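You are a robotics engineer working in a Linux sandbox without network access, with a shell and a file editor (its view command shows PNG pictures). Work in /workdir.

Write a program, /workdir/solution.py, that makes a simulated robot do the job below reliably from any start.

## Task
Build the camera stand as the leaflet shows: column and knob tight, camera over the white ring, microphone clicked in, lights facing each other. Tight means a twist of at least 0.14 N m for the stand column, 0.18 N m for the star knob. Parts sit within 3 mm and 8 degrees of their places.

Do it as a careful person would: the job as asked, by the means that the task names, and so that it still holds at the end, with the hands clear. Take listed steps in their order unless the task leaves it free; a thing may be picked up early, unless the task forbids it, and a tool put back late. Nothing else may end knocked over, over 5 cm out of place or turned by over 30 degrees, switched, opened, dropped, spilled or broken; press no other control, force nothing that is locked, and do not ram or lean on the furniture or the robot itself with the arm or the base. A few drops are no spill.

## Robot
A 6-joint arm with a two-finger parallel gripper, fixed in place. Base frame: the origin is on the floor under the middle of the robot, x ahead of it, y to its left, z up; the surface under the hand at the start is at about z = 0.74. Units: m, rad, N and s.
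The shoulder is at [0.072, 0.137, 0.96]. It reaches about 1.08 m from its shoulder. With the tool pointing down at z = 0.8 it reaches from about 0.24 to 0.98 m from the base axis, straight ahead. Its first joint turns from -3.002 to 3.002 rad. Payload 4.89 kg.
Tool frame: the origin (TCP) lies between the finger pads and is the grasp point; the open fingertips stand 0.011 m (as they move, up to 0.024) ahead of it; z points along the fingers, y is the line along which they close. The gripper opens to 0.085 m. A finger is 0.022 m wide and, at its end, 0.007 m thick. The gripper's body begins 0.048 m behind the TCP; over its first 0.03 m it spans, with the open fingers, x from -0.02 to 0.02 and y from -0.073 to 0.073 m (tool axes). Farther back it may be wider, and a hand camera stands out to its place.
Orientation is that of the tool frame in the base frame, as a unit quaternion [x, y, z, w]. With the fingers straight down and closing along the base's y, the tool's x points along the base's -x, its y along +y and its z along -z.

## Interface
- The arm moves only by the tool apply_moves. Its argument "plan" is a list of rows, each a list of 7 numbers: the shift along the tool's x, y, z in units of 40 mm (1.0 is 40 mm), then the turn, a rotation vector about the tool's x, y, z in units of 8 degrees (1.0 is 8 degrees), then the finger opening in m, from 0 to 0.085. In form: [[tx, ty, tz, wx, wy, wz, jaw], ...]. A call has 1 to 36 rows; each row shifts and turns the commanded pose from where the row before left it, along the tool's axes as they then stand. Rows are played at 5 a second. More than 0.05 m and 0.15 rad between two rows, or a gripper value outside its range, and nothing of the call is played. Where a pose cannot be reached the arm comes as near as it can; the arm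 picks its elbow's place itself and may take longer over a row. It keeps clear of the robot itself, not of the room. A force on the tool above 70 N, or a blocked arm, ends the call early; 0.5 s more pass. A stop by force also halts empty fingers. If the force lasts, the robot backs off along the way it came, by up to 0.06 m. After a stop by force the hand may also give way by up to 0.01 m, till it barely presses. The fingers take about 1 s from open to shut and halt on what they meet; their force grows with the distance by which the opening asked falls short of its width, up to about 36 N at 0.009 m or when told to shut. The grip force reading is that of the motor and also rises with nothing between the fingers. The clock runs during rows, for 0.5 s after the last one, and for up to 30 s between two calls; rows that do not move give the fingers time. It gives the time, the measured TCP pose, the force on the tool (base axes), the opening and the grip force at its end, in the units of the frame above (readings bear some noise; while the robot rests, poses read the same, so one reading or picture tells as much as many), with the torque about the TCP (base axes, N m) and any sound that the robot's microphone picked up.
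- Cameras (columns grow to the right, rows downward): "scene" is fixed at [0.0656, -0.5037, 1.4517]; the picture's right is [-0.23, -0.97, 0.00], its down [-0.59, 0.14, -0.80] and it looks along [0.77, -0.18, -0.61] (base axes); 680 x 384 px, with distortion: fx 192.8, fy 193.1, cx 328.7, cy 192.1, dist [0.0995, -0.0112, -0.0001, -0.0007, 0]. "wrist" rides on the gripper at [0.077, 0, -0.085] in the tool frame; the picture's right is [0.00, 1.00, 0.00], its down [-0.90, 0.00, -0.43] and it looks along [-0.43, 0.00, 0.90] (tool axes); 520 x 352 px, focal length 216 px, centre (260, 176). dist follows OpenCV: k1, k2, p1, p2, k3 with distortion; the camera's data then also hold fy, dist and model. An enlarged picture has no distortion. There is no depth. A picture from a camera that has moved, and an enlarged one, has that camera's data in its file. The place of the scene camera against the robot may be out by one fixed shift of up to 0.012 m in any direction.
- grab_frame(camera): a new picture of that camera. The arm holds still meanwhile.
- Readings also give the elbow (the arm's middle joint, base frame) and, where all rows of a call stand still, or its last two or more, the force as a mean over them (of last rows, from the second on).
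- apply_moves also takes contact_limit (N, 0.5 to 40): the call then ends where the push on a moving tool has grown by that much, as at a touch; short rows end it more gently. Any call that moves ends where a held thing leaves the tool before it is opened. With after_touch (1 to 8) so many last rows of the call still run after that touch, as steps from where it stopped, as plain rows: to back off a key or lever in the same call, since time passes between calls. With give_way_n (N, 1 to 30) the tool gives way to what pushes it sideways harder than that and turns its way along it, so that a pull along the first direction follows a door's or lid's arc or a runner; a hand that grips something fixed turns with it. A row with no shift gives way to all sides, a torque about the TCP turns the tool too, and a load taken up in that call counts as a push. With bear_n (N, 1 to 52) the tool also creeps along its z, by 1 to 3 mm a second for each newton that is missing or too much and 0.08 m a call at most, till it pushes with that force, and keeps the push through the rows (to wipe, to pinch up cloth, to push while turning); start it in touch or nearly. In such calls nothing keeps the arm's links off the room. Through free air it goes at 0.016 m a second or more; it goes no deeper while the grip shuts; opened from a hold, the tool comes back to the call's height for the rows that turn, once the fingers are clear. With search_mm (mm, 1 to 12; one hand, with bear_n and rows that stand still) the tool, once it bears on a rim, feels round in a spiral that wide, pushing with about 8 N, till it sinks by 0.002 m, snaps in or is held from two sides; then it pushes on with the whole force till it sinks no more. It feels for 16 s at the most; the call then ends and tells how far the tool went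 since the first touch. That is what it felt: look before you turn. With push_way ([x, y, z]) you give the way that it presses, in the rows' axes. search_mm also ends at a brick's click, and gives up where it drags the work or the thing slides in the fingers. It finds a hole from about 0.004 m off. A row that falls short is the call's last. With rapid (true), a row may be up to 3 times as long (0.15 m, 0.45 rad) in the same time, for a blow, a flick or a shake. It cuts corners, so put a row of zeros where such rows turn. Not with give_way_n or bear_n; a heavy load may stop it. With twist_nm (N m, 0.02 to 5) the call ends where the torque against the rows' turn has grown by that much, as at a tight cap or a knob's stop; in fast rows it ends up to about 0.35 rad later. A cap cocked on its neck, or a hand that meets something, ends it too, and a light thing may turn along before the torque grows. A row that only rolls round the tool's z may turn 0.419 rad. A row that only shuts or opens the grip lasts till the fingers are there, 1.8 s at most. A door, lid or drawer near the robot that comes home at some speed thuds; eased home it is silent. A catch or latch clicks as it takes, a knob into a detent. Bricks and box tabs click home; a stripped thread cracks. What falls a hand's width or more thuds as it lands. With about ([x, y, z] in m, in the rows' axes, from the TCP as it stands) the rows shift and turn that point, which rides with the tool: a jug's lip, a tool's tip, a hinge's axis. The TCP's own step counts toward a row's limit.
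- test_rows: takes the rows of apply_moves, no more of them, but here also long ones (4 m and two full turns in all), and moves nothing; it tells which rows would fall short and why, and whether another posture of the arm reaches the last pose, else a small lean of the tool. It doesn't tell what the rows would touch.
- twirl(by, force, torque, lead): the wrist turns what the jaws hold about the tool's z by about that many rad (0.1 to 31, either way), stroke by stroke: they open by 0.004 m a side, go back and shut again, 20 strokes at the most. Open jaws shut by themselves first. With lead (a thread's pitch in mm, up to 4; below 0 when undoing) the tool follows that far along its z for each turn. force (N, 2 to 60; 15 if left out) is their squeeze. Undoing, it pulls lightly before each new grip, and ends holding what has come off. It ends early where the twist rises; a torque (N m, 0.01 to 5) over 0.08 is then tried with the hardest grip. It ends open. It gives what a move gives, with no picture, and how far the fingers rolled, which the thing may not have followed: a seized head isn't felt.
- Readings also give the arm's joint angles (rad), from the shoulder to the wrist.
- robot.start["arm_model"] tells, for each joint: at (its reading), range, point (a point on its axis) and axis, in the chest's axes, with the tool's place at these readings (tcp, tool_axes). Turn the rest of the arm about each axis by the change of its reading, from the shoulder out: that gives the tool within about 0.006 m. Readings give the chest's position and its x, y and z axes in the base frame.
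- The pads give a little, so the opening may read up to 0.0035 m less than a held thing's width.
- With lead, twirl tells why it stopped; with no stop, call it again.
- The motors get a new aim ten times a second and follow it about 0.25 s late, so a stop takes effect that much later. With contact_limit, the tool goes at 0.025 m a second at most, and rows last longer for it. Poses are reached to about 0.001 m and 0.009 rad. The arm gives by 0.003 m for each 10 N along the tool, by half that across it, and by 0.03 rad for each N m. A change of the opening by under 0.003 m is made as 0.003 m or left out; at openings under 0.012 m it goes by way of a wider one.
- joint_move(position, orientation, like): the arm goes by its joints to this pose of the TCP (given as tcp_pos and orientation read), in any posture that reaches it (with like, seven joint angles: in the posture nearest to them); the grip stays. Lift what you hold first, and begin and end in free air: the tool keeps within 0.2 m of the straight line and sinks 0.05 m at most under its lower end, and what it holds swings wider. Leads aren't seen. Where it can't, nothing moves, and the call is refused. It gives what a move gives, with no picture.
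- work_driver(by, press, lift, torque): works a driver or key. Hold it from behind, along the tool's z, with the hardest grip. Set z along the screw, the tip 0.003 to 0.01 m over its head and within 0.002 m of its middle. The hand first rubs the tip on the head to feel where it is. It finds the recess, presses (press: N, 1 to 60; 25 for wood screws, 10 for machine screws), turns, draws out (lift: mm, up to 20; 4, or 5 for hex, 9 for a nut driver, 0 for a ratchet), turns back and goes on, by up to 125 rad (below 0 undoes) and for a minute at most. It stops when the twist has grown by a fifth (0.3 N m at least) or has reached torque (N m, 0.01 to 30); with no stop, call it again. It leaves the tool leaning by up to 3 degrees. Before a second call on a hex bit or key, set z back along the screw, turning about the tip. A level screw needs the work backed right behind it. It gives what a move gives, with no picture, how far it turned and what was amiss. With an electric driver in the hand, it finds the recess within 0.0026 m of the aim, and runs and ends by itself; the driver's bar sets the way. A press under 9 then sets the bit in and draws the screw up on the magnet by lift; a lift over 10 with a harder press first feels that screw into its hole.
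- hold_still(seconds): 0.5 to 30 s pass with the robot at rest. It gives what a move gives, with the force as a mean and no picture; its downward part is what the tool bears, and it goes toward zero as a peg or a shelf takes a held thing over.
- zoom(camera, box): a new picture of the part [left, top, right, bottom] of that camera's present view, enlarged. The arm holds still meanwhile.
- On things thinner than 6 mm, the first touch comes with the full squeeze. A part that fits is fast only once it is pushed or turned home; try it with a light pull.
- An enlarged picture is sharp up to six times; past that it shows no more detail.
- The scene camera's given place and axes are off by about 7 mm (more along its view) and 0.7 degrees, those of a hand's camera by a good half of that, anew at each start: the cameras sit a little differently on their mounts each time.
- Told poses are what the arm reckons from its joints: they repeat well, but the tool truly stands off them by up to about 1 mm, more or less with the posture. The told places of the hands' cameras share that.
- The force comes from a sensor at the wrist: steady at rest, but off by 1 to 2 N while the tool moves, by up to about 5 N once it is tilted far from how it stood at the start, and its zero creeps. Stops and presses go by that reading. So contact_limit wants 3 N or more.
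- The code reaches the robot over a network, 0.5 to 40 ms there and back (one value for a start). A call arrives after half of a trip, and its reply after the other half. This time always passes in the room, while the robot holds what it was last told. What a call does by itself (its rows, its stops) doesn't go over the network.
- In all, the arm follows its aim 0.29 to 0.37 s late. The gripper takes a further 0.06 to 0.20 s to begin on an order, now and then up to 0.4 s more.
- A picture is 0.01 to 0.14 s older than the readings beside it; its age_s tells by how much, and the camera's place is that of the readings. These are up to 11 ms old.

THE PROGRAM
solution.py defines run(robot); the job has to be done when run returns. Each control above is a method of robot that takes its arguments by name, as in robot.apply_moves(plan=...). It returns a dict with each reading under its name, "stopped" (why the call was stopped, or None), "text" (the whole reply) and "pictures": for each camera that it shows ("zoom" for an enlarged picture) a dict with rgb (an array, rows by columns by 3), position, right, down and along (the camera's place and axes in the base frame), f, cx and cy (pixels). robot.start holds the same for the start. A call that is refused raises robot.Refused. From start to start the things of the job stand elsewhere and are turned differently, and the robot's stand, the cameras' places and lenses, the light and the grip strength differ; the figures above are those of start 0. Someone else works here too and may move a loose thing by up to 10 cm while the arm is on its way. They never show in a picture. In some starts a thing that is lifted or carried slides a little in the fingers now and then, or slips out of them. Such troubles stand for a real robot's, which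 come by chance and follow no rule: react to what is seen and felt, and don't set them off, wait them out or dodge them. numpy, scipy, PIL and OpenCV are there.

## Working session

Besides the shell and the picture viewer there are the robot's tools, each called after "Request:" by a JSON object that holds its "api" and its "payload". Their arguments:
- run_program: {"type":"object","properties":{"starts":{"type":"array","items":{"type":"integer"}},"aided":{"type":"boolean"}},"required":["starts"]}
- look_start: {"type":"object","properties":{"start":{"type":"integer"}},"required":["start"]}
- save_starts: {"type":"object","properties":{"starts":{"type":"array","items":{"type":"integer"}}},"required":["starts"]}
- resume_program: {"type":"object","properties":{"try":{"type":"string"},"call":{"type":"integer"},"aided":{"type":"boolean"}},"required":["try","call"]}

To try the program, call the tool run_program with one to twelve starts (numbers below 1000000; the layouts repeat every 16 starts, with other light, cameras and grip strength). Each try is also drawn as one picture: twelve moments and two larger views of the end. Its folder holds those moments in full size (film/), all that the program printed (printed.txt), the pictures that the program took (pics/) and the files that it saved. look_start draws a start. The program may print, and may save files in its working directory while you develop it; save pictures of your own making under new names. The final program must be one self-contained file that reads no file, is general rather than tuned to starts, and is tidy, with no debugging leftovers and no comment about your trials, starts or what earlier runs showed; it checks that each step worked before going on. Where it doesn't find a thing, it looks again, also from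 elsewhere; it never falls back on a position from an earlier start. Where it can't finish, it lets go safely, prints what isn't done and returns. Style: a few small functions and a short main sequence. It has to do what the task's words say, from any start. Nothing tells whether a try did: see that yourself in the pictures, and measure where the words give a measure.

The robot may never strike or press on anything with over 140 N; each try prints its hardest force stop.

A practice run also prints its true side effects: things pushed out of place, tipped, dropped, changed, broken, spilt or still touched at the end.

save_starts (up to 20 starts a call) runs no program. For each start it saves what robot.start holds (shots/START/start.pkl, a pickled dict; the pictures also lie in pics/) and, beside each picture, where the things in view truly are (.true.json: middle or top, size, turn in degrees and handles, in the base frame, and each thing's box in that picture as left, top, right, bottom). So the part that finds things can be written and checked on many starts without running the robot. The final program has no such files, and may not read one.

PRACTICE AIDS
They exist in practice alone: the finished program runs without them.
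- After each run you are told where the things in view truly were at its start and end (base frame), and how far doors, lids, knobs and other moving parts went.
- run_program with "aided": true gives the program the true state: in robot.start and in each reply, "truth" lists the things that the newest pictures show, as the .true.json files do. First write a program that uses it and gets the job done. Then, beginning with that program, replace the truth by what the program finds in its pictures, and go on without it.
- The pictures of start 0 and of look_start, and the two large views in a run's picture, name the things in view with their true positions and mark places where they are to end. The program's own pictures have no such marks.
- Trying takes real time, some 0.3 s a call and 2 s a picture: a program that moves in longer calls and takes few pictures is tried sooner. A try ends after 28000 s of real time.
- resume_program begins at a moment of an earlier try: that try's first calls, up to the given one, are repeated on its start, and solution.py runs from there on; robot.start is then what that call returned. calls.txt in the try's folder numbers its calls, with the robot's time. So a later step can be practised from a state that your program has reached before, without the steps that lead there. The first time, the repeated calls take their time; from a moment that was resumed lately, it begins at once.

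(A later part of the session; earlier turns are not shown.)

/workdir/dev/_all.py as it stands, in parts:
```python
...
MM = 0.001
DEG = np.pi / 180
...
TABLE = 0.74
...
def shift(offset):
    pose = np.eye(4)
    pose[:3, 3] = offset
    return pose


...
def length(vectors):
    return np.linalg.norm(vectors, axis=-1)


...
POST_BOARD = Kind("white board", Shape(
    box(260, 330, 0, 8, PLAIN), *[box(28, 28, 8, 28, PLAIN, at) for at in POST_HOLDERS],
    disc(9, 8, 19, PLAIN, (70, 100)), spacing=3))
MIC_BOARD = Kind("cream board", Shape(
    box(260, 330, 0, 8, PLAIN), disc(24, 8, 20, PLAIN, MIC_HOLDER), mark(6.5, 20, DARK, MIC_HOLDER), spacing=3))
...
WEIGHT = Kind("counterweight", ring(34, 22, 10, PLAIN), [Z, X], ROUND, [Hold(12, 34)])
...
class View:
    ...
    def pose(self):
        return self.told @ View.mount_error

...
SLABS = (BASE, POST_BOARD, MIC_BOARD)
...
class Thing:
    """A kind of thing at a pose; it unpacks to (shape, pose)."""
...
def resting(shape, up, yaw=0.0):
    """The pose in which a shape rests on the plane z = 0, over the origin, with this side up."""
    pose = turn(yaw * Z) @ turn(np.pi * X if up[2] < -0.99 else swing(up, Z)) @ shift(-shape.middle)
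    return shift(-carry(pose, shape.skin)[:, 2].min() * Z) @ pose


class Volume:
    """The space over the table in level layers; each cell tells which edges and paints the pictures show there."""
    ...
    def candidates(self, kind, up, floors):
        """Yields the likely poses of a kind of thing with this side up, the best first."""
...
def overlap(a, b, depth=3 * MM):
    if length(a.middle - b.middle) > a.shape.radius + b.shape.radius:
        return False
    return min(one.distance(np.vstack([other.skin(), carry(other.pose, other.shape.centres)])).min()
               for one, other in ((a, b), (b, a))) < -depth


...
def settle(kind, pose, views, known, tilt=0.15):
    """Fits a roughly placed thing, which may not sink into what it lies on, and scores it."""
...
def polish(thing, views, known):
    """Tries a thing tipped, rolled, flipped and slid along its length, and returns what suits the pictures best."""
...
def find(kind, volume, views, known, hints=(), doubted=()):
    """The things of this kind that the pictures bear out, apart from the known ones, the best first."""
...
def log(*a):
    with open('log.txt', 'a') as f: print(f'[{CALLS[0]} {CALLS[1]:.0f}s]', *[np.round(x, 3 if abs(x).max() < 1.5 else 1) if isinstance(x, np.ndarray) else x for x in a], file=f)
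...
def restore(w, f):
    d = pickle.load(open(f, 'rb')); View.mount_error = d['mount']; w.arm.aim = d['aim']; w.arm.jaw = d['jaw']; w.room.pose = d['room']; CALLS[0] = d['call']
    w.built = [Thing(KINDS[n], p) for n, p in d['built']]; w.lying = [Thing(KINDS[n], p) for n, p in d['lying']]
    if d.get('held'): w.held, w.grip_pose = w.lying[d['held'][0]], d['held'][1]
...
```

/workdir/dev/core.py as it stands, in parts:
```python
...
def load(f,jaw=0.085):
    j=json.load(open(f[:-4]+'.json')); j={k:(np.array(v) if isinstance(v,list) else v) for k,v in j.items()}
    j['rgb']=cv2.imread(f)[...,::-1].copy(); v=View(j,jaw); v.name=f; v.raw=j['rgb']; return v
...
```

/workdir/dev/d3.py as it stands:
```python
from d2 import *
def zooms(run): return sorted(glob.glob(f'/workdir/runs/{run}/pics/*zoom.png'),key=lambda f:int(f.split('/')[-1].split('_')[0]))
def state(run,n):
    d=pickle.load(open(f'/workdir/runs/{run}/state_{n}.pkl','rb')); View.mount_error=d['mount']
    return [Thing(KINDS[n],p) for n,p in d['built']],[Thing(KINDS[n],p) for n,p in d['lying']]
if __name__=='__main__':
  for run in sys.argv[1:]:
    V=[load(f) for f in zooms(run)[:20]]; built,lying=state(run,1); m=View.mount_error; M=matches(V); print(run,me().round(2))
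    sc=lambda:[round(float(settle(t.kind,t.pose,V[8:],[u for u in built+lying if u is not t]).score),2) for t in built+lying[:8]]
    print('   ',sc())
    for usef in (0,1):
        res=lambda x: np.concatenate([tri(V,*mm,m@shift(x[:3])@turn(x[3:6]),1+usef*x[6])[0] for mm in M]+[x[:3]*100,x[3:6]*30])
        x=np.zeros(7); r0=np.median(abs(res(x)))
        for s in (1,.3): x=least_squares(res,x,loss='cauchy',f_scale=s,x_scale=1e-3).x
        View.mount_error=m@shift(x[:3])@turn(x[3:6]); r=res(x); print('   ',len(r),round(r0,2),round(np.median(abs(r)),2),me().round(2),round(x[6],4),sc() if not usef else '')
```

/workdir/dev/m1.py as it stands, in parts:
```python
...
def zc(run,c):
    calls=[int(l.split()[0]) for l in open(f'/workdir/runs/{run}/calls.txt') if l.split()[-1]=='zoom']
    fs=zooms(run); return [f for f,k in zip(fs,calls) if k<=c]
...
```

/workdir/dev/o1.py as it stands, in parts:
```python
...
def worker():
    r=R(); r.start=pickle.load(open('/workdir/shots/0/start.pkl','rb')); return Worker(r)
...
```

```bash
cd /workdir/dev; cat b1.py k4.py ed.py tl.py f.sh s2.py
```

```text
from m1 import *
from o1 import worker
import core
def boot(run):
    """worker with base and parts as found from the run's first pictures"""
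    f=f'/workdir/dev/boot_{run}.pkl'; w=worker()
    if not os.path.exists(f):
        V=[load(z) for z in zooms(run)[:20]]; View.mount_error=np.eye(4)
        b=find(BASE,Volume(V[:2],(0.68,-0.1),(0.42,0.6)),V[:2],[])[0]
        calibrate(*b,V[2:6]); b.pose=calibrate(*b,V[2:8]); b.pose=calibrate(*b,V[2:]); w.built=[b]; w.room.pose=shift(b.pose[:3,3]); w.identify(V[8:])
        pickle.dump((View.mount_error,[(t.kind.name,t.pose) for t in w.built+w.lying]),open(f,'wb'))
    View.mount_error,T=pickle.load(open(f,'rb')); T=[Thing(KINDS[n],p) for n,p in T]; w.built,w.lying=T[:1],T[1:]; w.room.pose=shift(T[0].pose[:3,3]); return w
def upto(w,n):
    for st in STEPS[:n]:
        t=[t for t in w.lying if t.kind is st.kind][0]; w.lying.remove(t); t.pose=w.built[st.parent].pose@st.seat; w.built.append(t)
if __name__=='__main__':
    run='031_start106'; w=boot(run); Zs=zooms(run)
    for k in (0,1,2):
        V=[load(f,0.0) for f in Zs[len(Zs)-15*k-15:len(Zs)-15*k-3]]
        vol=Volume(V,w.room.pose[:2,3]+[.1,0],(.44,.68)); known=w.built+[t for t in w.lying if t.kind in FURNITURE or t.kind is ARM]
        for up in [X,*[unit(X+s*Z) for s in (-.12,-.2,-.28)]]:
            for p in islice(vol.candidates(COLUMN,up,3),2):
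                t=settle(COLUMN,p,V,known); print(k,up.round(2),Thing(COLUMN,p).middle.round(3),t.middle.round(3),t.pose[:3,2].round(2),round(t.score,2),[o.kind.name for o in known if overlap(Thing(COLUMN,p),o)],[o.kind.name for o in known if overlap(t,o)])
from b1 import *
def three(run,n,c0,c,kind,jaw0=0.0):
    """thing as found at call c0 and the three close-ups at call c"""
    w=worker(); restore(w,f'/workdir/runs/{run}/state_{n}.pkl')
    V=[load(f,jaw0) for f in zc(run,c0)[-15:-3]]
    known=w.built+[t for t in w.lying if t.kind is not kind]
    vol=Volume(V,w.room.pose[:2,3]+[.1,0],(.44,.68))
    t=polish(find(kind,vol,V,known)[0],V,known); print(run,'found',t.score,t.middle,t.pose[2,:3])
    return t,known,[load(f,.085) for f in zc(run,c)[-3:]],View.mount_error
if __name__=='__main__':
  ims=[]
  for run,c0,c in (('036_start112',320,330),('036_start115',329,342)):
    t,known,V,m=three(run,3,c0,c,ARM); s=settle(ARM,t.pose,V,known); print(s.score,[agreement(*s,[v],known,few=0) for v in V],colour_agreement(*s,V,known))
    ims+=[draw(v,[s],1,.8) for v in V]
  save('/workdir/pics/o.png',tile(ims,3))
def edit(p, *pairs):
    p='/workdir/'+p; s=open(p).read()
    for a,b in pairs:
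        assert s.count(a)==1,(p,a,s.count(a))
        s=s.replace(a,b)
    open(p,'w').write(s)
def between(p,a,b,new):
    p='/workdir/'+p; s=open(p).read(); i=s.index(a); j=s.index(b,i) if b else len(s)
    open(p,'w').write(s[:i]+new+s[j:])
import sys,glob,cv2,numpy as np
# tl.py run cols scale i j k ...   (indices into the run's zoom pictures)
fs=sorted(glob.glob(f'/workdir/runs/{sys.argv[1]}/pics/*zoom.png'),key=lambda f:int(f.split('/')[-1].split('_')[0])); cols=int(sys.argv[2]); sc=float(sys.argv[3])
calls=[int(l.split()[0]) for l in open(f'/workdir/runs/{sys.argv[1]}/calls.txt') if l.split()[-1]=='zoom']
ims=[]
for a in sys.argv[4:]:
    i=int(a) if a[0]!='c' else int(np.argmin(np.abs(np.array(calls)-int(a[1:]))))
    im=cv2.resize(cv2.imread(fs[i]),None,fx=sc,fy=sc,interpolation=cv2.INTER_AREA if sc<1 else cv2.INTER_CUBIC); cv2.putText(im,f'{i} c{calls[i]}',(3,14),0,.5,(0,255,255),1); ims.append(im)
while len(ims)%cols: ims.append(ims[0]*0)
cv2.imwrite('/workdir/pics/o.png',np.vstack([np.hstack(ims[i:i+cols]) for i in range(0,len(ims),cols)]))
#!/bin/bash
# f.sh run from to [width] [grep -v pattern]
awk -v a=$2 -v b=$3 '{n=substr($1,2)+0} n>=a && n<=b' /workdir/runs/$1/log.txt | grep -v -E "${5:-found|  <|pressed}" | cut -c1-${4:-150}; echo
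import re,glob,sys,collections
# compact summary: FINAL line's notable items, troubles, dab counts
for d in sorted(glob.glob(f'/workdir/runs/{sys.argv[1]}*')):
    L=open(d+'/log.txt').read().split('\n'); out=[]; n=collections.Counter(); k=''
    for l in L:
        m=re.search(r'STATE (\d+) (.*)',l)
        if m: k=m[1]+m[2].split()[-1][:4]
        if 'lowered' in l: n[k]+=1
        if 'caught False' in l: out.append(k+':uncaught')
        if re.search(r'(inspect|held|parent|arm yaw).*BAD',l): out.append(k+':BAD'+l.split()[2]+l.split()[0])
        if 'TROUBLE' in l: out.append(k+':T'+l.split()[0])
        if 'CRASH' in l: out.append('CRASH')
        if 'FINAL' in l: fin=[p.strip() for p in l.split('FINAL')[1].split(',') if 'FAIL' in p or re.search(r' [ty]-?[2-9]| [2-9]\.\d|unseen',p)]
    print(d.split('_start')[1],'; '.join(fin)[:110],'|',' '.join(out)[:150],'| dabs',{k:v for k,v in n.items() if v>1})
```

```bash
cd /workdir; cp -r src src_v5; dev/f.sh 036_start112 270 420 170; dev/f.sh 036_start115 280 400 170; cat dev/m1.py dev/o1.py | head -60
```

```text
[270 701s] grasped 0.0221 0.022 [ 0.18 -1.13  0.14] [-0.535  0.484 -0.266]
[276 714s]    MOVED microphone [0.789, -0.248, 0.759] -176.0 91
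[277 716s] DROP camera arm [0.75  0.039 0.997]
[279 721s] TROUBLE the camera arm slipped out of the fingers
[320 799s] perched camera arm 0.07 err [  0.8 -56.6 212.2] tilt 0v176 yaw 120.0 BAD
[320 799s] base base 0.67 err [0.6 0.6 0. ] tilt 0v0 yaw -0.2
[321 832s] grip camera arm 3.84 direct inf lean 135 stop [[-0.707, 0.707, 0.0], [0.745, 0.173, 0.889]]
[330 846s] inspect camera arm 0.32 err [ 2.   1.1 18. ] tilt 3v176 yaw 179.8 BAD [ 1.4  0.9 17.7]
[330 846s] TROUBLE the camera arm is not where it was
[373 937s] perched camera arm 0.07 err [ -0.3 -58.9 183.8] tilt 0v176 yaw 118.0 BAD
[373 937s] base base 0.67 err [0.8 0.8 0. ] tilt 0v0 yaw -0.1
[374 968s] grip camera arm 3.84 direct inf lean 135 stop [[-0.707, 0.707, 0.0], [0.745, 0.173, 0.889]]
[383 983s] inspect camera arm 0.32 err [ 2.2  1.3 18.1] tilt 3v176 yaw 179.8 BAD [ 1.9  0.8 17.8]
[383 983s] TROUBLE the camera arm is not where it was

[282 724s] grasped 0.022 0.022 [-0.75 -1.1   0.06] [-0.229  0.21  -0.136]
[286 736s] DROP camera arm [ 0.699 -0.132  0.986]
[288 742s] TROUBLE the camera arm slipped out of the fingers
[329 821s] perched camera arm 0.07 err [  0.3 102.1 206.8] tilt 0v176 yaw 150.9 BAD
[329 821s] base base 0.48 err [-0.4  0.7  0. ] tilt 0v0 yaw 0.3
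[330 854s] grip camera arm 3.9 direct inf lean 135 stop [[-0.707, 0.707, 0.0], [0.605, 0.174, 0.889]]
[342 873s] inspect camera arm 0.33 err [-0.1  0.1 -0.1] tilt 175v176 [ 0.597 -1.141 -0.955]
[342 873s] TROUBLE the camera arm is not where it was
[387 967s] perched camera arm 0.07 err [  0.7 102.1 206.7] tilt 0v176 yaw 150.8 BAD
[387 967s] base base 0.48 err [-0.   0.9  0. ] tilt 0v0 yaw 0.2
[388 998s] grip camera arm 4.0 direct inf lean 135 stop [[-0.707, 0.707, 0.0], [0.605, 0.174, 0.889]]
[400 1020s] inspect camera arm 0.36 err [-0.   0.1 -0.2] tilt 175v176 [ 0.621 -0.96  -0.535]
[400 1020s] TROUBLE the camera arm is not where it was

from d3 import *
def zc(run,c):
    calls=[int(l.split()[0]) for l in open(f'/workdir/runs/{run}/calls.txt') if l.split()[-1]=='zoom']
    fs=zooms(run); return [f for f,k in zip(fs,calls) if k<=c]
def insp(run,kind):
    return [int(re.match(r'\[(\d+)',l)[1]) for l in open(f'/workdir/runs/{run}/log.txt') if f'inspect {kind}' in l]
import re
if __name__=='__main__':
  sets=[];ims=[]
  make=lambda P: Shape(disc(P['p'],0,9,BRASS),disc(P['b'],P['b0'],33,BLACK),disc(P['h'],P['h0'],50,BLACK,fillet=P['f0']),disc(P['h'],40,P['h1'],BLACK,fillet=P['f1']))
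  for run in ['024_start17','024_start23','024_start24','024_start25','024_start26','024_start31']:
    built,lying=state(run,8); mic=[t for t in lying if t.kind is MIC][0]
    V=[load(f) for f in zc(run,insp(run,'microphone')[0])[-3:]]
    t=polish(mic,V,built); res=[]
    for f0,f1 in [(4,4),(1.5,4),(2.5,5),(1.5,6),(1.5,8),(2.5,7),(3,9)]:
        S=make(dict(p=6,b=16,b0=9,h=22,h0=32,h1=64,f0=f0,f1=f1)); p=fit(S,t.pose,V,[3*MM]*3+[.1]*3,3*MM); res.append(round(agreement(S,p,V,width=.4*MM),2))
    print(run,round(t.score,2),res)
    v=V[0]; q=v.project(t.middle)[0].astype(int); ims.append(draw(v,[t],1,.55))
  save('/workdir/pics/o.png',tile([cv2.resize(i,None,fx=.85,fy=.85) for i in ims],3))
from d3 import *
import core,re
class R: pass
def worker():
    r=R(); r.start=pickle.load(open('/workdir/shots/0/start.pkl','rb')); return Worker(r)
if __name__=='__main__':
  core.log=lambda *a:None
  for run in sys.argv[1:]:
    V=[load(f) for f in zooms(run)[:20]]; built,lying=state(run,1); w=worker(); w.built=built[:1]; w.room.pose=shift(built[0].pose[:3,3]); t0=time.time()
    w.built[0].pose=calibrate(*w.built[0],V[2:]); w.identify(V[8:])
    print(run,round(time.time()-t0),' '.join(f"{t.kind.name.split()[-1][:4]} {t.score:.2f}"+(lambda d:f'({d:.0f})' if d>2 else '')(min([length(t.middle-u.middle) for u in lying if u.kind is t.kind]+[.999])/MM) for t in w.lying),flush=True)
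```

```bash
cd /workdir/dev; python3 k4.py
```

```text
036_start112 found 0.7956424160176067 [0.7196 0.0372 0.7643] [ 0.0264 -0.0699 -0.9972]
0.27956567550452605 [np.float64(0.276678633327872), np.float64(0.3880268185147796), np.float64(0.5278370687465835)] 0.5055857488857377
036_start115 found 0.6259800530005609 [ 0.6163 -0.2268  0.7649] [ 0.0021 -0.0704 -0.9975]
0.30901994678176414 [np.float64(0.5703877715147446), np.float64(0.32207175829746604), np.float64(0.41282051088399163)] 0.6169494221193025
```

View /workdir/pics/o.png

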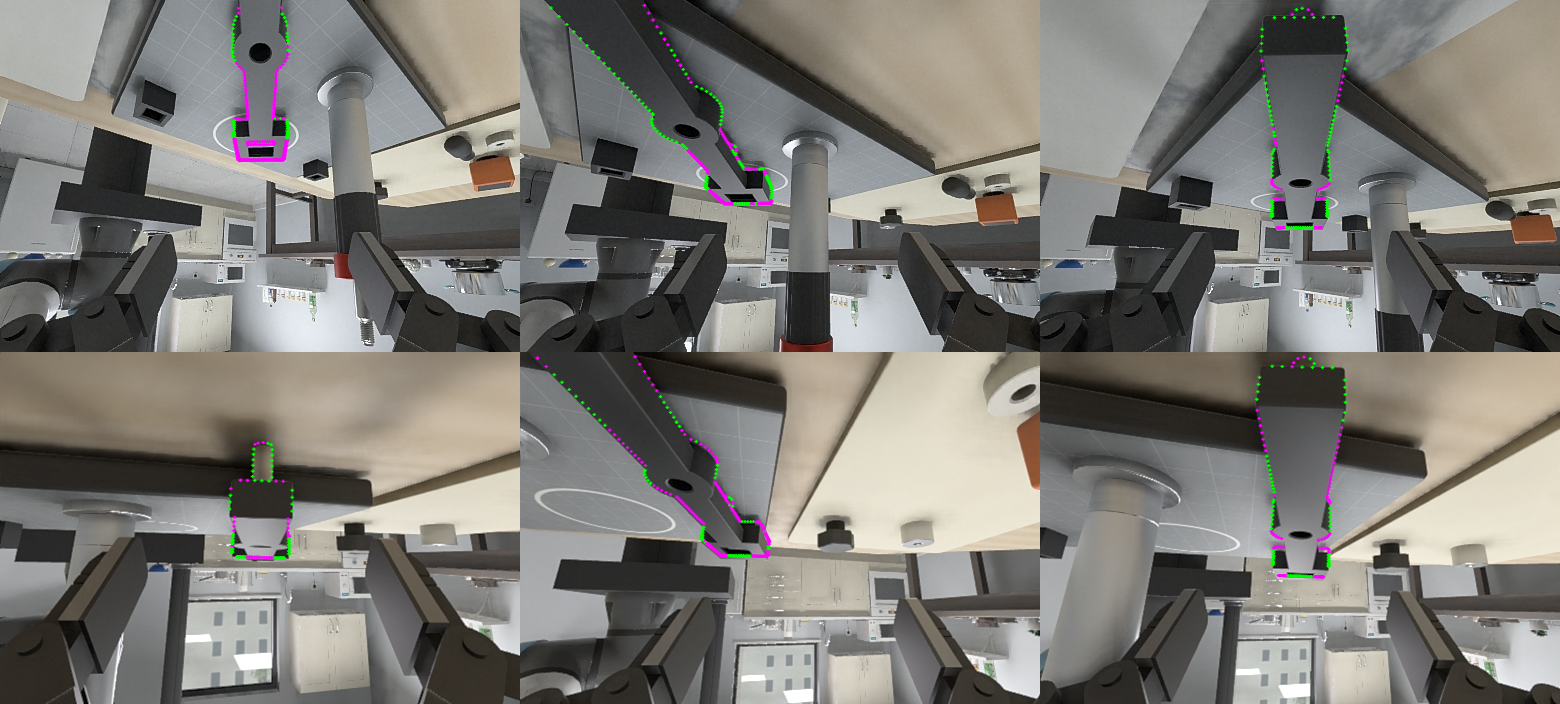

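```bash
cd /workdir; awk '{n=substr($1,2)+0} n>=520 && n<=760' runs/036_start114/log.txt | grep -E "counterw|TROUBLE|DROP|grasped|STATE" | cut -c1-170; echo; awk '{n=substr($1,2)+0} n>=720 && n<=1000' runs/036_start120/log.txt | grep -E "counterw|TROUBLE|DROP|grasped|STATE" | cut -c1-170; echo;  grep -E "knob|TROUBLE|DROP|STATE" runs/036_start113/log.txt | sed -n '/STATE 5/,/STATE 6/p' | cut -c1-170
```

```text
[534 1367s] perched counterweight 0.33 err [-99.5 -54.6 175.9] tilt 0v90 BAD
[534 1367s] found counterweight 0.4 err [ 20.1 -75.7   0.3] tilt 24v90 BAD 0.4 [0.31]
[540 1408s] TROUBLE the counterweight can't be gripped where it lies
[580 1495s] perched counterweight 0.33 err [-99.3 -54.8 175.3] tilt 0v90 BAD
[580 1495s] found counterweight 0.35 err [242.2 -96.   -4. ] tilt 13v90 BAD 0.25 [0.34]
[586 1534s] TROUBLE the counterweight can't be gripped where it lies
[627 1622s] perched counterweight 0.33 err [-99.5 -54.8 175.9] tilt 0v90 BAD
[627 1622s] found counterweight 0.31 err [ 0.4  3.7 -2. ] tilt 0v90 BAD 0.25 [0.35]
[634 1662s] grip counterweight 0.36 direct 0.36 lean 15 stop None
[649 1687s] inspect counterweight 0.2 err [-1.2  7.   5.4] tilt 0v90 BAD [-1.5  3.2  7.4]
[649 1687s] TROUBLE the counterweight is not where it was
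[693 1770s] perched counterweight 0.33 err [-99.4 -54.6 175.7] tilt 0v90 BAD
[693 1770s] found counterweight 0.38 err [-338.1 -100.6   16.7] tilt 90v90 BAD 0.25 [0.25]
[699 1809s] grip counterweight 2.73 direct inf lean 105 stop [[0.707, 0.707, 0.0], [0.595, 0.177, 0.765]]
[711 1836s] inspect counterweight 0.22 err [-346.2 -108.1   19.3] tilt 90v90 BAD [-8.1 -7.5  2.6]
[711 1836s] TROUBLE the counterweight is not where it was
[754 1917s] perched counterweight 0.34 err [-100.1  -54.8  175.6] tilt 6v90 BAD
[754 1917s] found counterweight 0.34 err [-402.1  471.9   17.2] tilt 90v90 BAD 0.25 [0.23]
[759 1955s] grip counterweight 1.53 direct 1.53 lean 45 stop None

[736 1805s] perched counterweight 0.26 err [-19.8 274.4 176. ] tilt 0v90 BAD
[736 1805s] found counterweight 0.32 err [-5.6 -0.8 -1. ] tilt 0v90 BAD 0.25 [0.31]
[742 1845s] grip counterweight 0.33 direct 0.33 lean 0 stop None
[755 1870s] inspect counterweight 0.28 err [-7.  -2.6  2. ] tilt 0v90 BAD [-1.4 -1.8  3. ]
[755 1870s] TROUBLE the counterweight is not where it was
[801 1943s] perched counterweight 0.27 err [-22.8 269.1 182.6] tilt 24v90 BAD
[801 1943s] found counterweight 0.32 err [-82.4 241.8  11.3] tilt 80v90 BAD 0.25 [0.32]
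[808 1984s] grip counterweight 2.58 direct 5.41 lean 105 stop [[1.0, -0.0, 0.0], [0.641, 0.009, 0.765]]
[817 2004s] inspect counterweight 0.22 err [-74.5 241.3  19.3] tilt 90v90 BAD [ 7.9 -0.5  8. ]
[817 2004s] TROUBLE the counterweight is not where it was
[860 2086s] perched counterweight 0.26 err [-20.  274.2 176.3] tilt 0v90 BAD
[860 2086s] found counterweight 0.33 err [-112.3  716.9    9.3] tilt 86v90 BAD 0.25 [0.21]
[867 2127s] grip counterweight 1.38 direct 1.38 lean 45 stop None
[874 2139s] inspect counterweight 0.18 err [-111.7  718.2    8.3] tilt 72v90 BAD [ 0.589  1.288 -0.962]
[874 2139s] TROUBLE the counterweight is not where it was
[917 2219s] perched counterweight 0.27 err [-19.5 274.7 175.8] tilt 0v90 BAD
[917 2219s] found counterweight 0.58 err [-0.1 -0.2 -0.5] tilt 90v90 0.4 [0.31]
[924 2260s] grip counterweight 8.6 direct inf lean 120 stop [[-0.707, -0.707, 0.0], [0.66, 0.017, 0.765]]
[931 2276s] inspect counterweight 0.72 err [ 0.1 -0.6 -0.8] tilt 90v90 [ 0.17  -0.355 -0.33 ]
[931 2276s] grip counterweight 7.37 direct inf lean 120 stop [[-0.707, -0.707, 0.0], [0.66, 0.017, 0.765]]
[935 2290s] grasped 0.0311 0.034 [-0.47 -0.45  1.45] [-0.038 -0.014  0.389]
[936 2293s] TROUBLE there is no clear way for the hand
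[947 2308s] held counterweight 0.54 err [-0.5 -0.4 -0.9] tilt 83v98 BAD 0 [0.54 0.55 0.58] [ 0.061 -0.108  0.18 ] [ 0.003 -1.011  0.005]
[947 2308s] TROUBLE the counterweight doesn't sit in the fingers as it should
[950 2313s] held counterweight 0.53 err [ 0.2 -0.1 -0.8] tilt 90v91 0 [0.53 0.55 0.58] [ 0.132 -0.311  0.278] [ 0.067 -0.085 -0.087]
[963 2338s] grip counterweight 2.02 direct 2.02 lean 60 stop None
[970 2348s] inspect counterweight 0.66 err [-0.5 -0.3 -0.3] tilt 90v90 [-1.164 -0.599  0.877]
[970 2348s] grip counterweight 2.01 direct 2.01 lean 60 stop None
[974 2356s] grasped 0.0311 0.034 [-0.53 -0.36 -0.81] [ 0.68  -0.023  0.06 ]
[986 2374s] held counterweight 0.6 err [0.7 0.2 2.3] tilt 2v177 BAD 0 [0.6  0.71 0.73] [-0.771 -0.139 -0.503] [-0.  -1.7 -0. ]
[1000 2395s] inspect counterweight 0.83 err [ 0.1  0.  -0.4] tilt 0v180 BAD [-0.8 -0.7 -2.7]
[1000 2395s] ===== STATE 7 cube camera

[739 1658s] ===== STATE 5 star knob
[740 1662s] grip star knob 0.05 direct 0.05 lean 0 stop None
[749 1672s] inspect star knob 0.76 err [-1.5  0.2  0.4] tilt 0v0 [0.474 0.019 0.399]
[749 1672s] grip star knob 0.04 direct 0.04 lean 0 stop None
[763 1696s] DROP star knob [ 0.649 -0.131  0.985]
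[765 1702s] TROUBLE the star knob slipped out of the fingers
[806 1780s] perched star knob 0.11 err [ -9.1  32.  160.5] tilt 0v54 BAD
[806 1780s] found star knob 0.58 err [-1.  -2.9  6.4] tilt 171v54 BAD 0.4 [0.0]
[813 1821s] grip star knob 3.71 direct inf lean 135 stop [[1.0, -0.0, 0.0], [0.536, -0.365, 0.766]]
[822 1841s] inspect star knob 0.5 err [ 0.7 -2.4  7.2] tilt 167v54 BAD [1.7 0.5 0.9]
[822 1841s] grip star knob 3.61 direct inf lean 135 stop [[1.0, -0.0, 0.0], [0.536, -0.365, 0.766]]
[829 1858s] inspect star knob 0.53 err [ 0.5 -4.4 -2.3] tilt 0v54 BAD [-0.3 -1.9 -9.5]
[829 1858s] grip star knob 0.77 direct 0.77 lean 30 stop None
[847 1900s] held star knob 0.45 err [-3.8  1.7 -0.4] tilt 18v54 BAD 11 [0.19 0.38 0.45] [-1.5  0.4 -2.3] [  0.1 -18.   -0. ]
[927 2036s] TROUBLE the star knob didn't go into its place
[931 2043s] held star knob 0.41 err [-3.9  0.3 -0.3] tilt 0v38 BAD 0 [0.41 0.43 0.54] [0.941 0.138 0.491] [ 0.068 -0.433 -0.026]
[945 2069s] grip star knob 0.01 direct 0.01 lean 0 stop None
[951 2076s] inspect star knob 0.54 err [-3.5  0.7 -4.7] tilt 8v52 BAD [-4.  -0.1 -5.5]
[951 2076s] grip star knob 0.11 direct 0.11 lean 0 stop None
[968 2101s] held star knob 0.36 err [-3.6 -2.5 -4.4] tilt 1v45 BAD 0 [0.36 0.38 0.42] [-0.372 -0.06  -0.264] [-0.024  0.638  0.13 ]
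[1025 2194s] inspect star knob 0.12 err [-153.4  -14.   174.8] tilt 0v180 BAD [ -0.1  -6.3 -27.7]
[1025 2194s] TROUBLE the star knob is not where it was
[1067 2274s] perched star knob 0.12 err [-156.7   -8.9  180.5] tilt 0v180 BAD
[1067 2274s] found star knob 0.61 err [-0.8  0.8  1.6] tilt 180v180 0.4 [0.11]
[1074 2315s] grip star knob 9.04 direct inf lean 180 stop [[0.0, -0.0, -1.0], [0.612, 0.11, 0.777]]
[1083 2335s] inspect star knob 0.66 err [-0.7  0.9  1.7] tilt 180v180 [0.179 0.034 0.052]
[1083 2335s] grip star knob 8.97 direct inf lean 180 stop [[0.0, -0.0, -1.0], [0.612, 0.11, 0.777]]
[1092 2360s] held star knob 0.53 err [-0.7 -0.2 -0.3] tilt 180v180 1 [0.38 0.53 0.55] [-0.9  0.  -3.5] [-0.065  0.004  0.205]
[1098 2372s] grip star knob 3.9 direct inf lean 150 stop [[-1.0, 0.0, 0.0], [0.566, -0.365, 0.766]]
[1107 2391s] inspect star knob 0.74 err [-1.3  0.4  0.8] tilt 180v180 [-1.6  0.8  0.8]
[1107 2391s] grip star knob 3.84 direct inf lean 150 stop [[-1.0, 0.0, 0.0], [0.566, -0.365, 0.766]]
[1117 2422s] held star knob 0.49 err [ 0.9 -0.2  1.9] tilt 89v90 0 [0.49 0.59 0.6 ] [ 0.138 -0.201  0.556] [-0.049  0.41   0.045]
[1122 2433s] grip star knob 1.46 direct 1.46 lean 45 stop None
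[1128 2442s] inspect star knob 0.77 err [-0.9  0.5 -0.6] tilt 90v95 [-3.8  3.5 -1.8]
[1128 2442s] grip star knob 1.78 direct 1.78 lean 60 stop None
[1143 2467s] held star knob 0.37 err [ 0.1 -1.   2.1] tilt 4v4 1 [0.26 0.37 0.37] [ 0.2 -0.6  5.3] [-0.  -3.8  0.1]
[1162 2493s] inspect star knob 0.66 err [-0.1 -0.4  0.6] tilt 0v0 [-1.6  0.4 -1.2]
[1179 2698s] inspect star knob 0.69 err [-1.2  0.7  0.6] tilt 0v0 [-1.   1.8  0.6]
[1195 2729s] ===== STATE 6 counterweight
```

```bash
cd /workdir; grep -E "knob|TROUBLE|DROP|STATE|lowered|caught|grasped" runs/036_start125/log.txt | sed -n '/STATE 5/,/STATE 6/p' | cut -c1-170 | head -70; python3 - <<'E'
import glob,re,collections,numpy as np
S=collections.defaultdict(list)
for f in glob.glob('/workdir/runs/03[0-6]*/log.txt')+glob.glob('/workdir/runs/029*/log.txt'):
    for l in open(f):
        m=re.search(r'\] inspect ([a-z ]+) ([\d.]+) err',l)
        if m: S[m[1],'BAD' in l].append(float(m[2]))
for k in sorted(S): print(k,len(S[k]),np.percentile(S[k],[0,5,25,50,90,100]).round(2))
E
```

```text
[570 1336s] ===== STATE 5 star knob
[571 1341s] grip star knob 0.04 direct 0.04 lean 0 stop None
[578 1349s] inspect star knob 0.8 err [-0.6 -1.2 -0.4] tilt 0v0 [ 0.147  0.341 -0.208]
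[578 1349s] grip star knob 0.04 direct 0.04 lean 0 stop None
[581 1357s] grasped 0.0416 0.042 [-0.35  0.6  -0.06] [-0.571 -0.164 -0.399]
[589 1365s] held star knob 0.46 err [ 0.3 -1.  -0.3] tilt 0v0 0 [0.46 0.46 0.46] [-0.353 -0.788 -0.239] [-0.064  0.148  0.075]
[591 1369s] DROP star knob [ 0.715 -0.099  0.974]
[594 1374s] lowered [ 0.5 -0.  20.3] [0.2 1.  0.4] 0
[599 1384s] lowered [-1.3  0.8 19.9] [-0.3  1.  -0.2] 0
[602 1389s] lowered [ 1.2 -0.4 19.8] [-0.3  0.5  0.1] 0
[605 1394s] lowered [-1.2 -1.3 20.7] [-0.5  0.5  0.3] 0
[608 1399s] lowered [ 0.1  1.5 19.9] [-0.5 -0.1  0.1] 0
[611 1403s] lowered [ 0.4 -1.3 20.4] [-0.6  0.9  0.4] 0
[614 1408s] lowered [ 1.4  0.7 20. ] [-0.8  0.2  0.5] 0
[617 1413s] lowered [-2.5  1.8 19.9] [-0.7  0.5  0.2] 0
[620 1418s] lowered [ 2.5 -1.2 20. ] [-1.   0.7 -0.3] 0
[623 1423s] lowered [-2.6 -0.4 20.1] [-0.8  0.8  0.7] 0
[626 1428s] lowered [-1.1  2.  19.7] [-0.7 -0.2  0.6] 0
[629 1432s] lowered [ 1.5 -1.2 20.3] [-0.4  1.7 -0.2] 0
[632 1437s] lowered [ 2.7 -0.9 20. ] [-0.6  0.3  0.1] 0
[635 1442s] lowered [-4.2  0.2 20. ] [-1.2 -0.1 -0.3] 0
[638 1447s] lowered [-2.1  2.9 20. ] [-1.2  0.7  0.2] 0
[641 1452s] lowered [ 2.7 -1.5 20.2] [-0.4  1.7 -0.3] 0
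[644 1456s] lowered [ 4.  -2.2 22.6] [-0.6  1.   0.1] 0
[647 1461s] lowered [-1.4 -2.1 21. ] [-0.8  0.8  0. ] 0
[650 1466s] lowered [ 1.6  2.2 20.5] [-0.5  0.4  0. ] 0
[653 1472s] lowered [-4.3  2.5 19.8] [-0.8  0.4 -0.1] 0
[656 1476s] lowered [ 3.7 -1.5 19.9] [-0.3  0.8  0. ] 0
[659 1481s] lowered [-1.9 -2.4 21. ] [-0.7  0.5  0.2] 0
[662 1486s] lowered [ 0.5  2.5 20.3] [-0.9 -0.4  0.4] 0
[663 1488s] TROUBLE the star knob didn't go into its place
[679 1507s] held star knob 0.34 err [ 5.7 -3.5 -4. ] tilt 42v16 BAD 2 [0.08 0.08 0.34] [ 2.2  0.3 15.3] [  0.  -41.9   0. ]
[685 1519s] lowered [-0.1 -0.3  7.1] [ 1.  -1.1 -0.3] 0
[687 1523s] caught False [ 0.8  4.4 -0.6] [ 0.1 -1.1 -2.3]
[691 1529s] lowered [-1.2  0.2  7.1] [ 0.3 -0.7  4.1] 1
[693 1533s] caught False [ 0.3  3.5 -1. ] [ 0.1 -0.8 -2.7]
[698 1540s] lowered [ 1.5 -1.6  6.9] [ 0.7 -0.9 -0.1] 2
[700 1544s] caught False [ 1.1  4.2 -0.5] [ 0.6 -0.9 -2.4]
[704 1550s] lowered [-0.7 -0.8  7.4] [ 1.6 -0.6  5.1] 3
[706 1554s] caught False [ 0.5  4.5 -0.4] [ 0.1 -0.9 -2.4]
[710 1560s] lowered [-0.3  1.3  7.2] [ 0.6 -0.5 -0.7] 4
[712 1564s] caught False [ 0.3  3.9 -0.8] [ 0.6 -0.7 -2.2]
[716 1570s] lowered [ 0.5 -1.7  6.9] [ 0.6 -0.5 -0.7] 4
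[718 1574s] caught False [ 0.8  4.5 -0.7] [ 0.6 -0.7 -2.3]
[722 1580s] lowered [1.4 0.7 7.1] [ 1.3 -1.   5.3] 5
[724 1584s] caught False [ 0.2  3.9 -1.2] [ 0.6 -0.7 -1.9]
[728 1591s] lowered [-2.8  1.6  7. ] [ 0.7 -0.9  5. ] 6
[730 1595s] caught False [ 0.1  3.6 -1.5] [ 0.1 -1.  -2.3]
[735 1602s] lowered [ 3.9 -2.8  6. ] [ 2.4 -0.9 -0.2] 7
[737 1606s] caught False [0.9 4.5 0. ] [ 0.1 -0.8 -2.3]
[742 1614s] lowered [-4.4  0.2  0.3] [-2.9  0.3  2. ] 8
[744 1618s] caught False [ 2.   3.8 -0.3] [-3.6 -1.8  0.4]
[748 1624s] lowered [-2.5  2.7 -1.2] [-3.4  0.2  3.6] 9
[750 1628s] caught False [ 0.8  4.1 -0.4] [-2.   1.3 -0.6]
[754 1634s] lowered [ 0.7 -2.4 -2.8] [-2.4 -1.1  5.2] 10
[756 1638s] caught False [ 2.1  2.4 -1.6] [-3.6 -3.2  2.4]
[760 1644s] lowered [ 2.1 -0.1 -2.2] [-0.4 -1.3 -0.6] 11
[762 1648s] caught False [ 0.1  4.2 -1.3] [ 0.2 -0.6 -2.1]
[766 1654s] lowered [-1.4 -0.3 -1.9] [ 0.8 -1.2 -1.1] 12
[768 1658s] caught False [ 1.4  3.9 -0.6] [-0.  -0.7 -2. ]
[772 1664s] lowered [-2.2  2.2 -0.4] [ 1.4 -0.8 -1.3] 13
[774 1668s] caught False [ 1.5  4.4 -1. ] [ 0.  -0.9 -2. ]
[778 1674s] lowered [ 1.4 -2.3 -2.5] [ 0.4 -0.2 -1.2] 14
[780 1678s] caught False [ 1.2  3.3 -1.3] [ 0.1 -0.7 -1.8]
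[784 1684s] lowered [ 3.1 -0.6 -0.8] [-2.5 -1.2 -0.7] 15
[786 1688s] caught False [ 0.   4.5 -1.6] [ 0.2 -0.6 -2.1]
[790 1694s] lowered [-0.2 -3.4 -2.7] [ 0.9 -0.8  5.2] 16
[792 1698s] caught False [ 1.1  4.2 -0.6] [-0.85 -0.99 -0.93]
[796 1704s] lowered [ 2.1  1.6 -1.9] [ 0.5 -0.9 -0.9] 17
[798 1708s] caught False [ 1.   4.7 -0.5] [ 0.2 -0.8 -2.1]
('brass washer', False) 43 [0.62 0.64 0.69 0.7  0.75 0.78]
('camera arm', False) 145 [0.33 0.41 0.63 0.67 0.79 0.84]
('camera arm', True) 32 [0.24 0.26 0.31 0.32 0.37 0.56]
('counterweight', False) 30 [0.42 0.42 0.63 0.68 0.73 0.79]
('counterweight', True) 14 [0.13 0.14 0.16 0.2  0.27 0.83]
('cube camera', False) 27 [0.36 0.52 0.7  0.76 0.85 0.87]
('film light', False) 38 [0.59 0.6  0.63 0.72 0.78 0.84]
('lamp post', False) 35 [0.46 0.5  0.55 0.58 0.65 0.68]
('lamp post', True) 6 [0.32 0.34 0.44 0.57 0.67 0.69]
('microphone', False) 18 [0.54 0.58 0.64 0.7  0.74 0.76]
('stand column', False) 71 [0.5  0.55 0.59 0.64 0.69 0.75]
('star knob', False) 55 [0.46 0.63 0.68 0.7  0.77 0.8 ]
('star knob', True) 6 [0.06 0.08 0.13 0.33 0.54 0.54]
('stop collar', False) 47 [0.68 0.71 0.74 0.76 0.78 0.78]
```

```bash
cd /workdir/dev; cat d3.py | head -50; python3 tl.py 036_start114 3 1 c643 c646 c649 ; cp ../pics/o.png ../pics/o1.png; python3 tl.py 036_start120 3 1 c749 c752 c755;  cp ../pics/o.png ../pics/o2.png; python3 tl.py 036_start113 3 1 c816 c819 c822; python3 -c "
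import cv2,numpy as np
cv2.imwrite('../pics/o.png',np.vstack([cv2.imread('../pics/'+f) for f in ('o1.png','o2.png','o.png')]))"
```

```text
from d2 import *
def zooms(run): return sorted(glob.glob(f'/workdir/runs/{run}/pics/*zoom.png'),key=lambda f:int(f.split('/')[-1].split('_')[0]))
def state(run,n):
    d=pickle.load(open(f'/workdir/runs/{run}/state_{n}.pkl','rb')); View.mount_error=d['mount']
    return [Thing(KINDS[n],p) for n,p in d['built']],[Thing(KINDS[n],p) for n,p in d['lying']]
if __name__=='__main__':
  for run in sys.argv[1:]:
    V=[load(f) for f in zooms(run)[:20]]; built,lying=state(run,1); m=View.mount_error; M=matches(V); print(run,me().round(2))
    sc=lambda:[round(float(settle(t.kind,t.pose,V[8:],[u for u in built+lying if u is not t]).score),2) for t in built+lying[:8]]
    print('   ',sc())
    for usef in (0,1):
        res=lambda x: np.concatenate([tri(V,*mm,m@shift(x[:3])@turn(x[3:6]),1+usef*x[6])[0] for mm in M]+[x[:3]*100,x[3:6]*30])
        x=np.zeros(7); r0=np.median(abs(res(x)))
        for s in (1,.3): x=least_squares(res,x,loss='cauchy',f_scale=s,x_scale=1e-3).x
        View.mount_error=m@shift(x[:3])@turn(x[3:6]); r=res(x); print('   ',len(r),round(r0,2),round(np.median(abs(r)),2),me().round(2),round(x[6],4),sc() if not usef else '')
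```

View /workdir/pics/o.png

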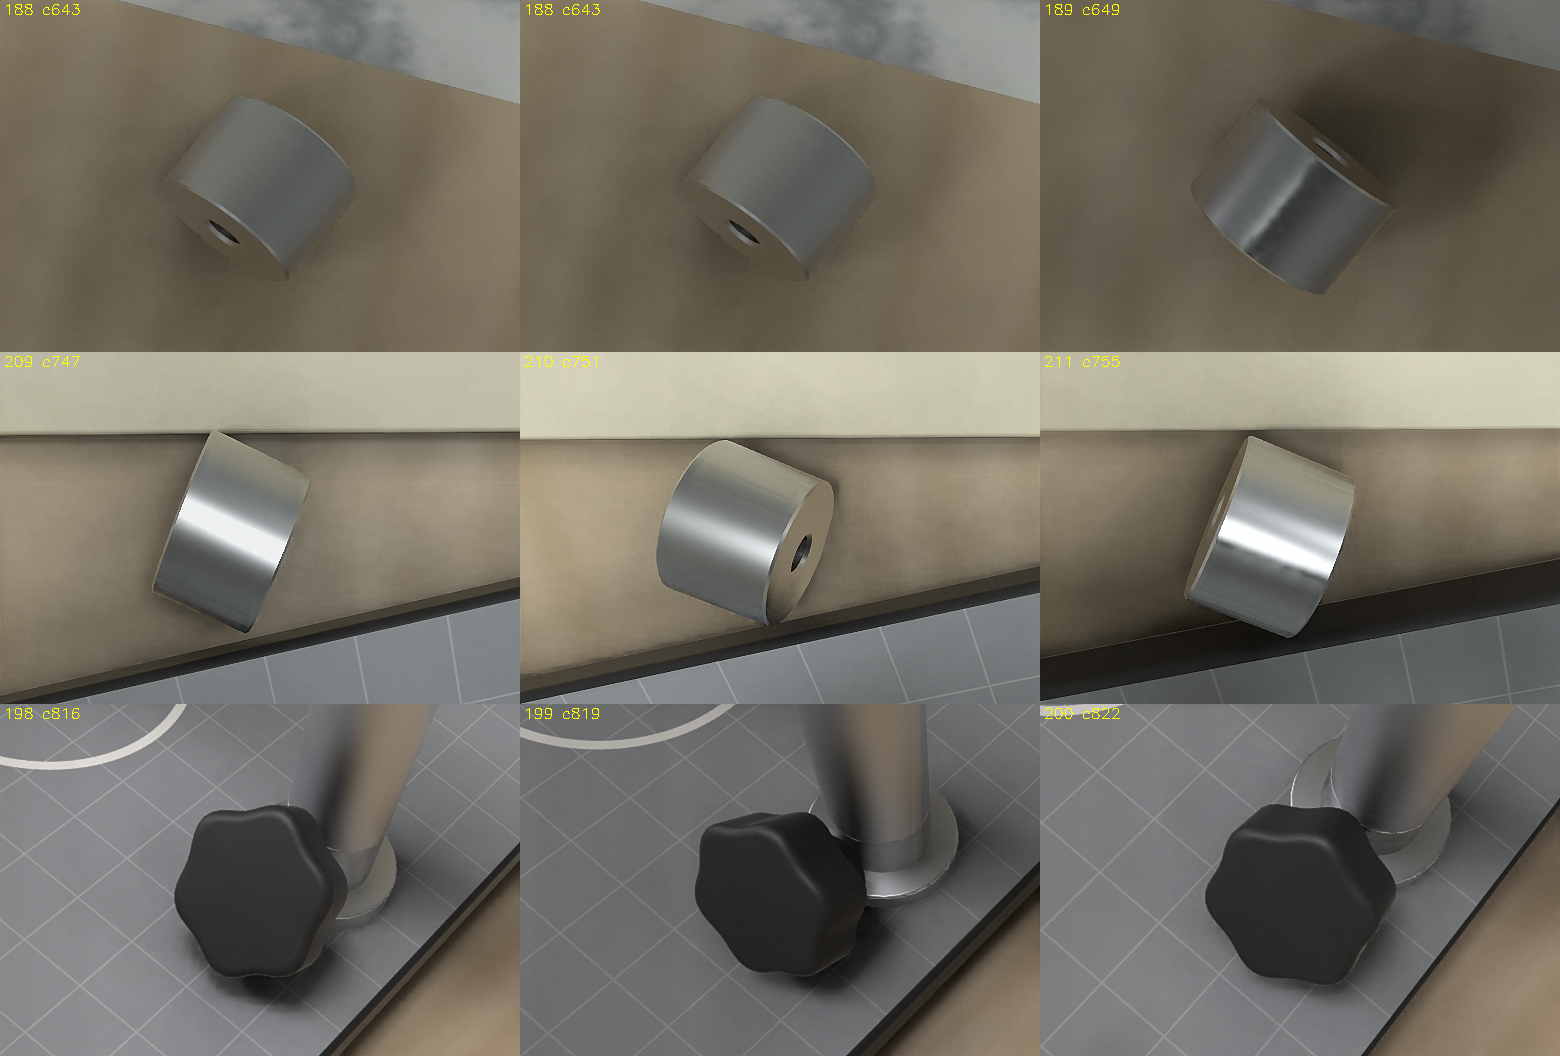

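```bash
cd /workdir/dev; grep -c . ../runs/036_start114/log.txt; grep "found counterweight" ../runs/036_start114/log.txt | cut -c1-120; grep -h "counterweight" ../runs/036_start120/log.txt | grep -E "MOVED|DROP"; cat > k5.py <<'E'
from b1 import *
for run,calls,true in (('036_start114',(534,580,627,693,754),[0.864,-0.13,0.756]),('036_start120',(736,801,860,917),None)):
    w=worker(); restore(w,f'/workdir/runs/{run}/state_6.pkl'); known=w.built+[t for t in w.lying if t.kind is not WEIGHT]
    for c in calls[::-1]:
        V=[load(f,0.0 if c==calls[0] else .085) for f in zc(run,c)[-15:-3]]
        vol=Volume(V,w.room.pose[:2,3]+[.1,0],(.44,.68))
        if true is None: true=polish(find(WEIGHT,vol,V,known)[0],V,known).middle; print(true)
        for up in (Z,X):
            solid=[t for t in known if t.kind not in (POST_BOARD,MIC_BOARD)]
            C=[p for p in vol.candidates(WEIGHT,up,3) if not any(overlap(Thing(WEIGHT,p),o,(7 if o.kind in SLABS else 3)*MM) for o in solid)]
            S=[settle(WEIGHT,p,V,known) for p in C[:25]]
            print(run,c,up,len(C),[(i,round(float(t.score),2),round(length(t.middle-true)/MM)) for i,t in enumerate(S) if length(t.middle-true)<.02],'others',sorted([round(float(t.score),2) for t in S if length(t.middle-true)>.02])[::-1][:3],flush=True)
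        t=min(S,key=lambda t:length(t.middle-true))
        R=[settle(WEIGHT,shift([*true[:2],TABLE])@resting(WEIGHT.shape,X,y*DEG),V,known) for y in range(0,180,20)]
        print('    at true',[round(float(t.score),2) for t in R])
E
python3 k5.py
```

```text
331
[57 115s] found counterweight 0.56 err [ 0.8  0.3 -0.7] tilt 20v18 0.4 [0.4]
[187 488s] found counterweight 0.6 err [ 0.5  0.4 -0.5] tilt 21v18 0.4 [0.31]
[260 656s] found counterweight 0.63 err [ 0.5  0.4 -0.3] tilt 21v18 0.4 [0.32]
[321 806s] found counterweight 0.55 err [0.8 0.3 0. ] tilt 20v18 0.4 [0.33]
[534 1367s] found counterweight 0.4 err [ 20.1 -75.7   0.3] tilt 24v90 BAD 0.4 [0.31]
[580 1495s] found counterweight 0.35 err [242.2 -96.   -4. ] tilt 13v90 BAD 0.25 [0.34]
[627 1622s] found counterweight 0.31 err [ 0.4  3.7 -2. ] tilt 0v90 BAD 0.25 [0.35]
[693 1770s] found counterweight 0.38 err [-338.1 -100.6   16.7] tilt 90v90 BAD 0.25 [0.25]
[754 1917s] found counterweight 0.34 err [-402.1  471.9   17.2] tilt 90v90 BAD 0.25 [0.23]
[812 2049s] found counterweight 0.31 err [ 1.2  4.4 -1.9] tilt 0v90 BAD 0.25 [0.24]
[878 2198s] found counterweight 0.3 err [  19.3 -118.9   -7.6] tilt 0v90 BAD 0.25 [0.24]
[975 2448s] found counterweight 0.39 err [-313.6  573.8   16.9] tilt 90v90 BAD 0.25 [0.25]
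[693 1720s] DROP counterweight [ 0.662 -0.351  1.016]
036_start114 754 [0. 0. 1.] 11 [(8, 0.35, 6)] others [0.37, 0.31, 0.23]
036_start114 754 [1. 0. 0.] 24 [] others [0.47, 0.46, 0.4]
    at true [0.28, 0.24, 0.45, 0.45, 0.45, 0.45, 0.23, 0.23, 0.25]
036_start114 693 [0. 0. 1.] 10 [(4, 0.33, 3)] others [0.34, 0.26, 0.25]
036_start114 693 [1. 0. 0.] 13 [] others [0.43, 0.33, 0.33]
    at true [0.26, 0.22, 0.45, 0.45, 0.44, 0.29, 0.25, 0.21, 0.24]
036_start114 627 [0. 0. 1.] 12 [(5, 0.25, 11)] others [0.33, 0.26, 0.22]
036_start114 627 [1. 0. 0.] 22 [] others [0.4, 0.38, 0.37]
    at true [0.26, 0.27, 0.48, 0.48, 0.49, 0.37, 0.25, 0.21, 0.22]
036_start114 580 [0. 0. 1.] 11 [(9, 0.33, 6)] others [0.32, 0.21, 0.21]
036_start114 580 [1. 0. 0.] 25 [] others [0.48, 0.39, 0.37]
    at true [0.27, 0.24, 0.44, 0.44, 0.44, 0.45, 0.24, 0.23, 0.25]
036_start114 534 [0. 0. 1.] 11 [(1, 0.31, 4)] others [0.32, 0.31, 0.28]
036_start114 534 [1. 0. 0.] 9 [] others [0.44, 0.39, 0.33]
    at true [0.29, 0.24, 0.45, 0.45, 0.45, 0.27, 0.27, 0.26, 0.24]
[ 0.6649 -0.3912  0.7555]
036_start120 917 [0. 0. 1.] 11 [(1, 0.26, 12)] others [0.46, 0.3, 0.25]
036_start120 917 [1. 0. 0.] 13 [(2, 0.58, 0), (9, 0.58, 0)] others [0.37, 0.32, 0.28]
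    at true [0.58, 0.25, 0.27, 0.28, 0.26, 0.24, 0.28, 0.58, 0.58]
036_start120 860 [0. 0. 1.] 13 [(1, 0.31, 9)] others [0.47, 0.3, 0.27]
036_start120 860 [1. 0. 0.] 20 [] others [0.41, 0.34, 0.34]
    at true [0.58, 0.28, 0.27, 0.29, 0.29, 0.25, 0.43, 0.48, 0.58]
036_start120 801 [0. 0. 1.] 11 [(0, 0.36, 6), (2, 0.26, 17)] others [0.25, 0.22, 0.17]
036_start120 801 [1. 0. 0.] 29 [] others [0.36, 0.35, 0.34]
    at true [0.63, 0.3, 0.31, 0.31, 0.29, 0.33, 0.39, 0.62, 0.63]
036_start120 736 [0. 0. 1.] 9 [(0, 0.32, 5)] others [0.42, 0.32, 0.24]
036_start120 736 [1. 0. 0.] 14 [(0, 0.3, 12), (12, 0.59, 0)] others [0.36, 0.36, 0.33]
    at true [0.6, 0.24, 0.28, 0.27, 0.27, 0.3, 0.52, 0.59, 0.59]
```

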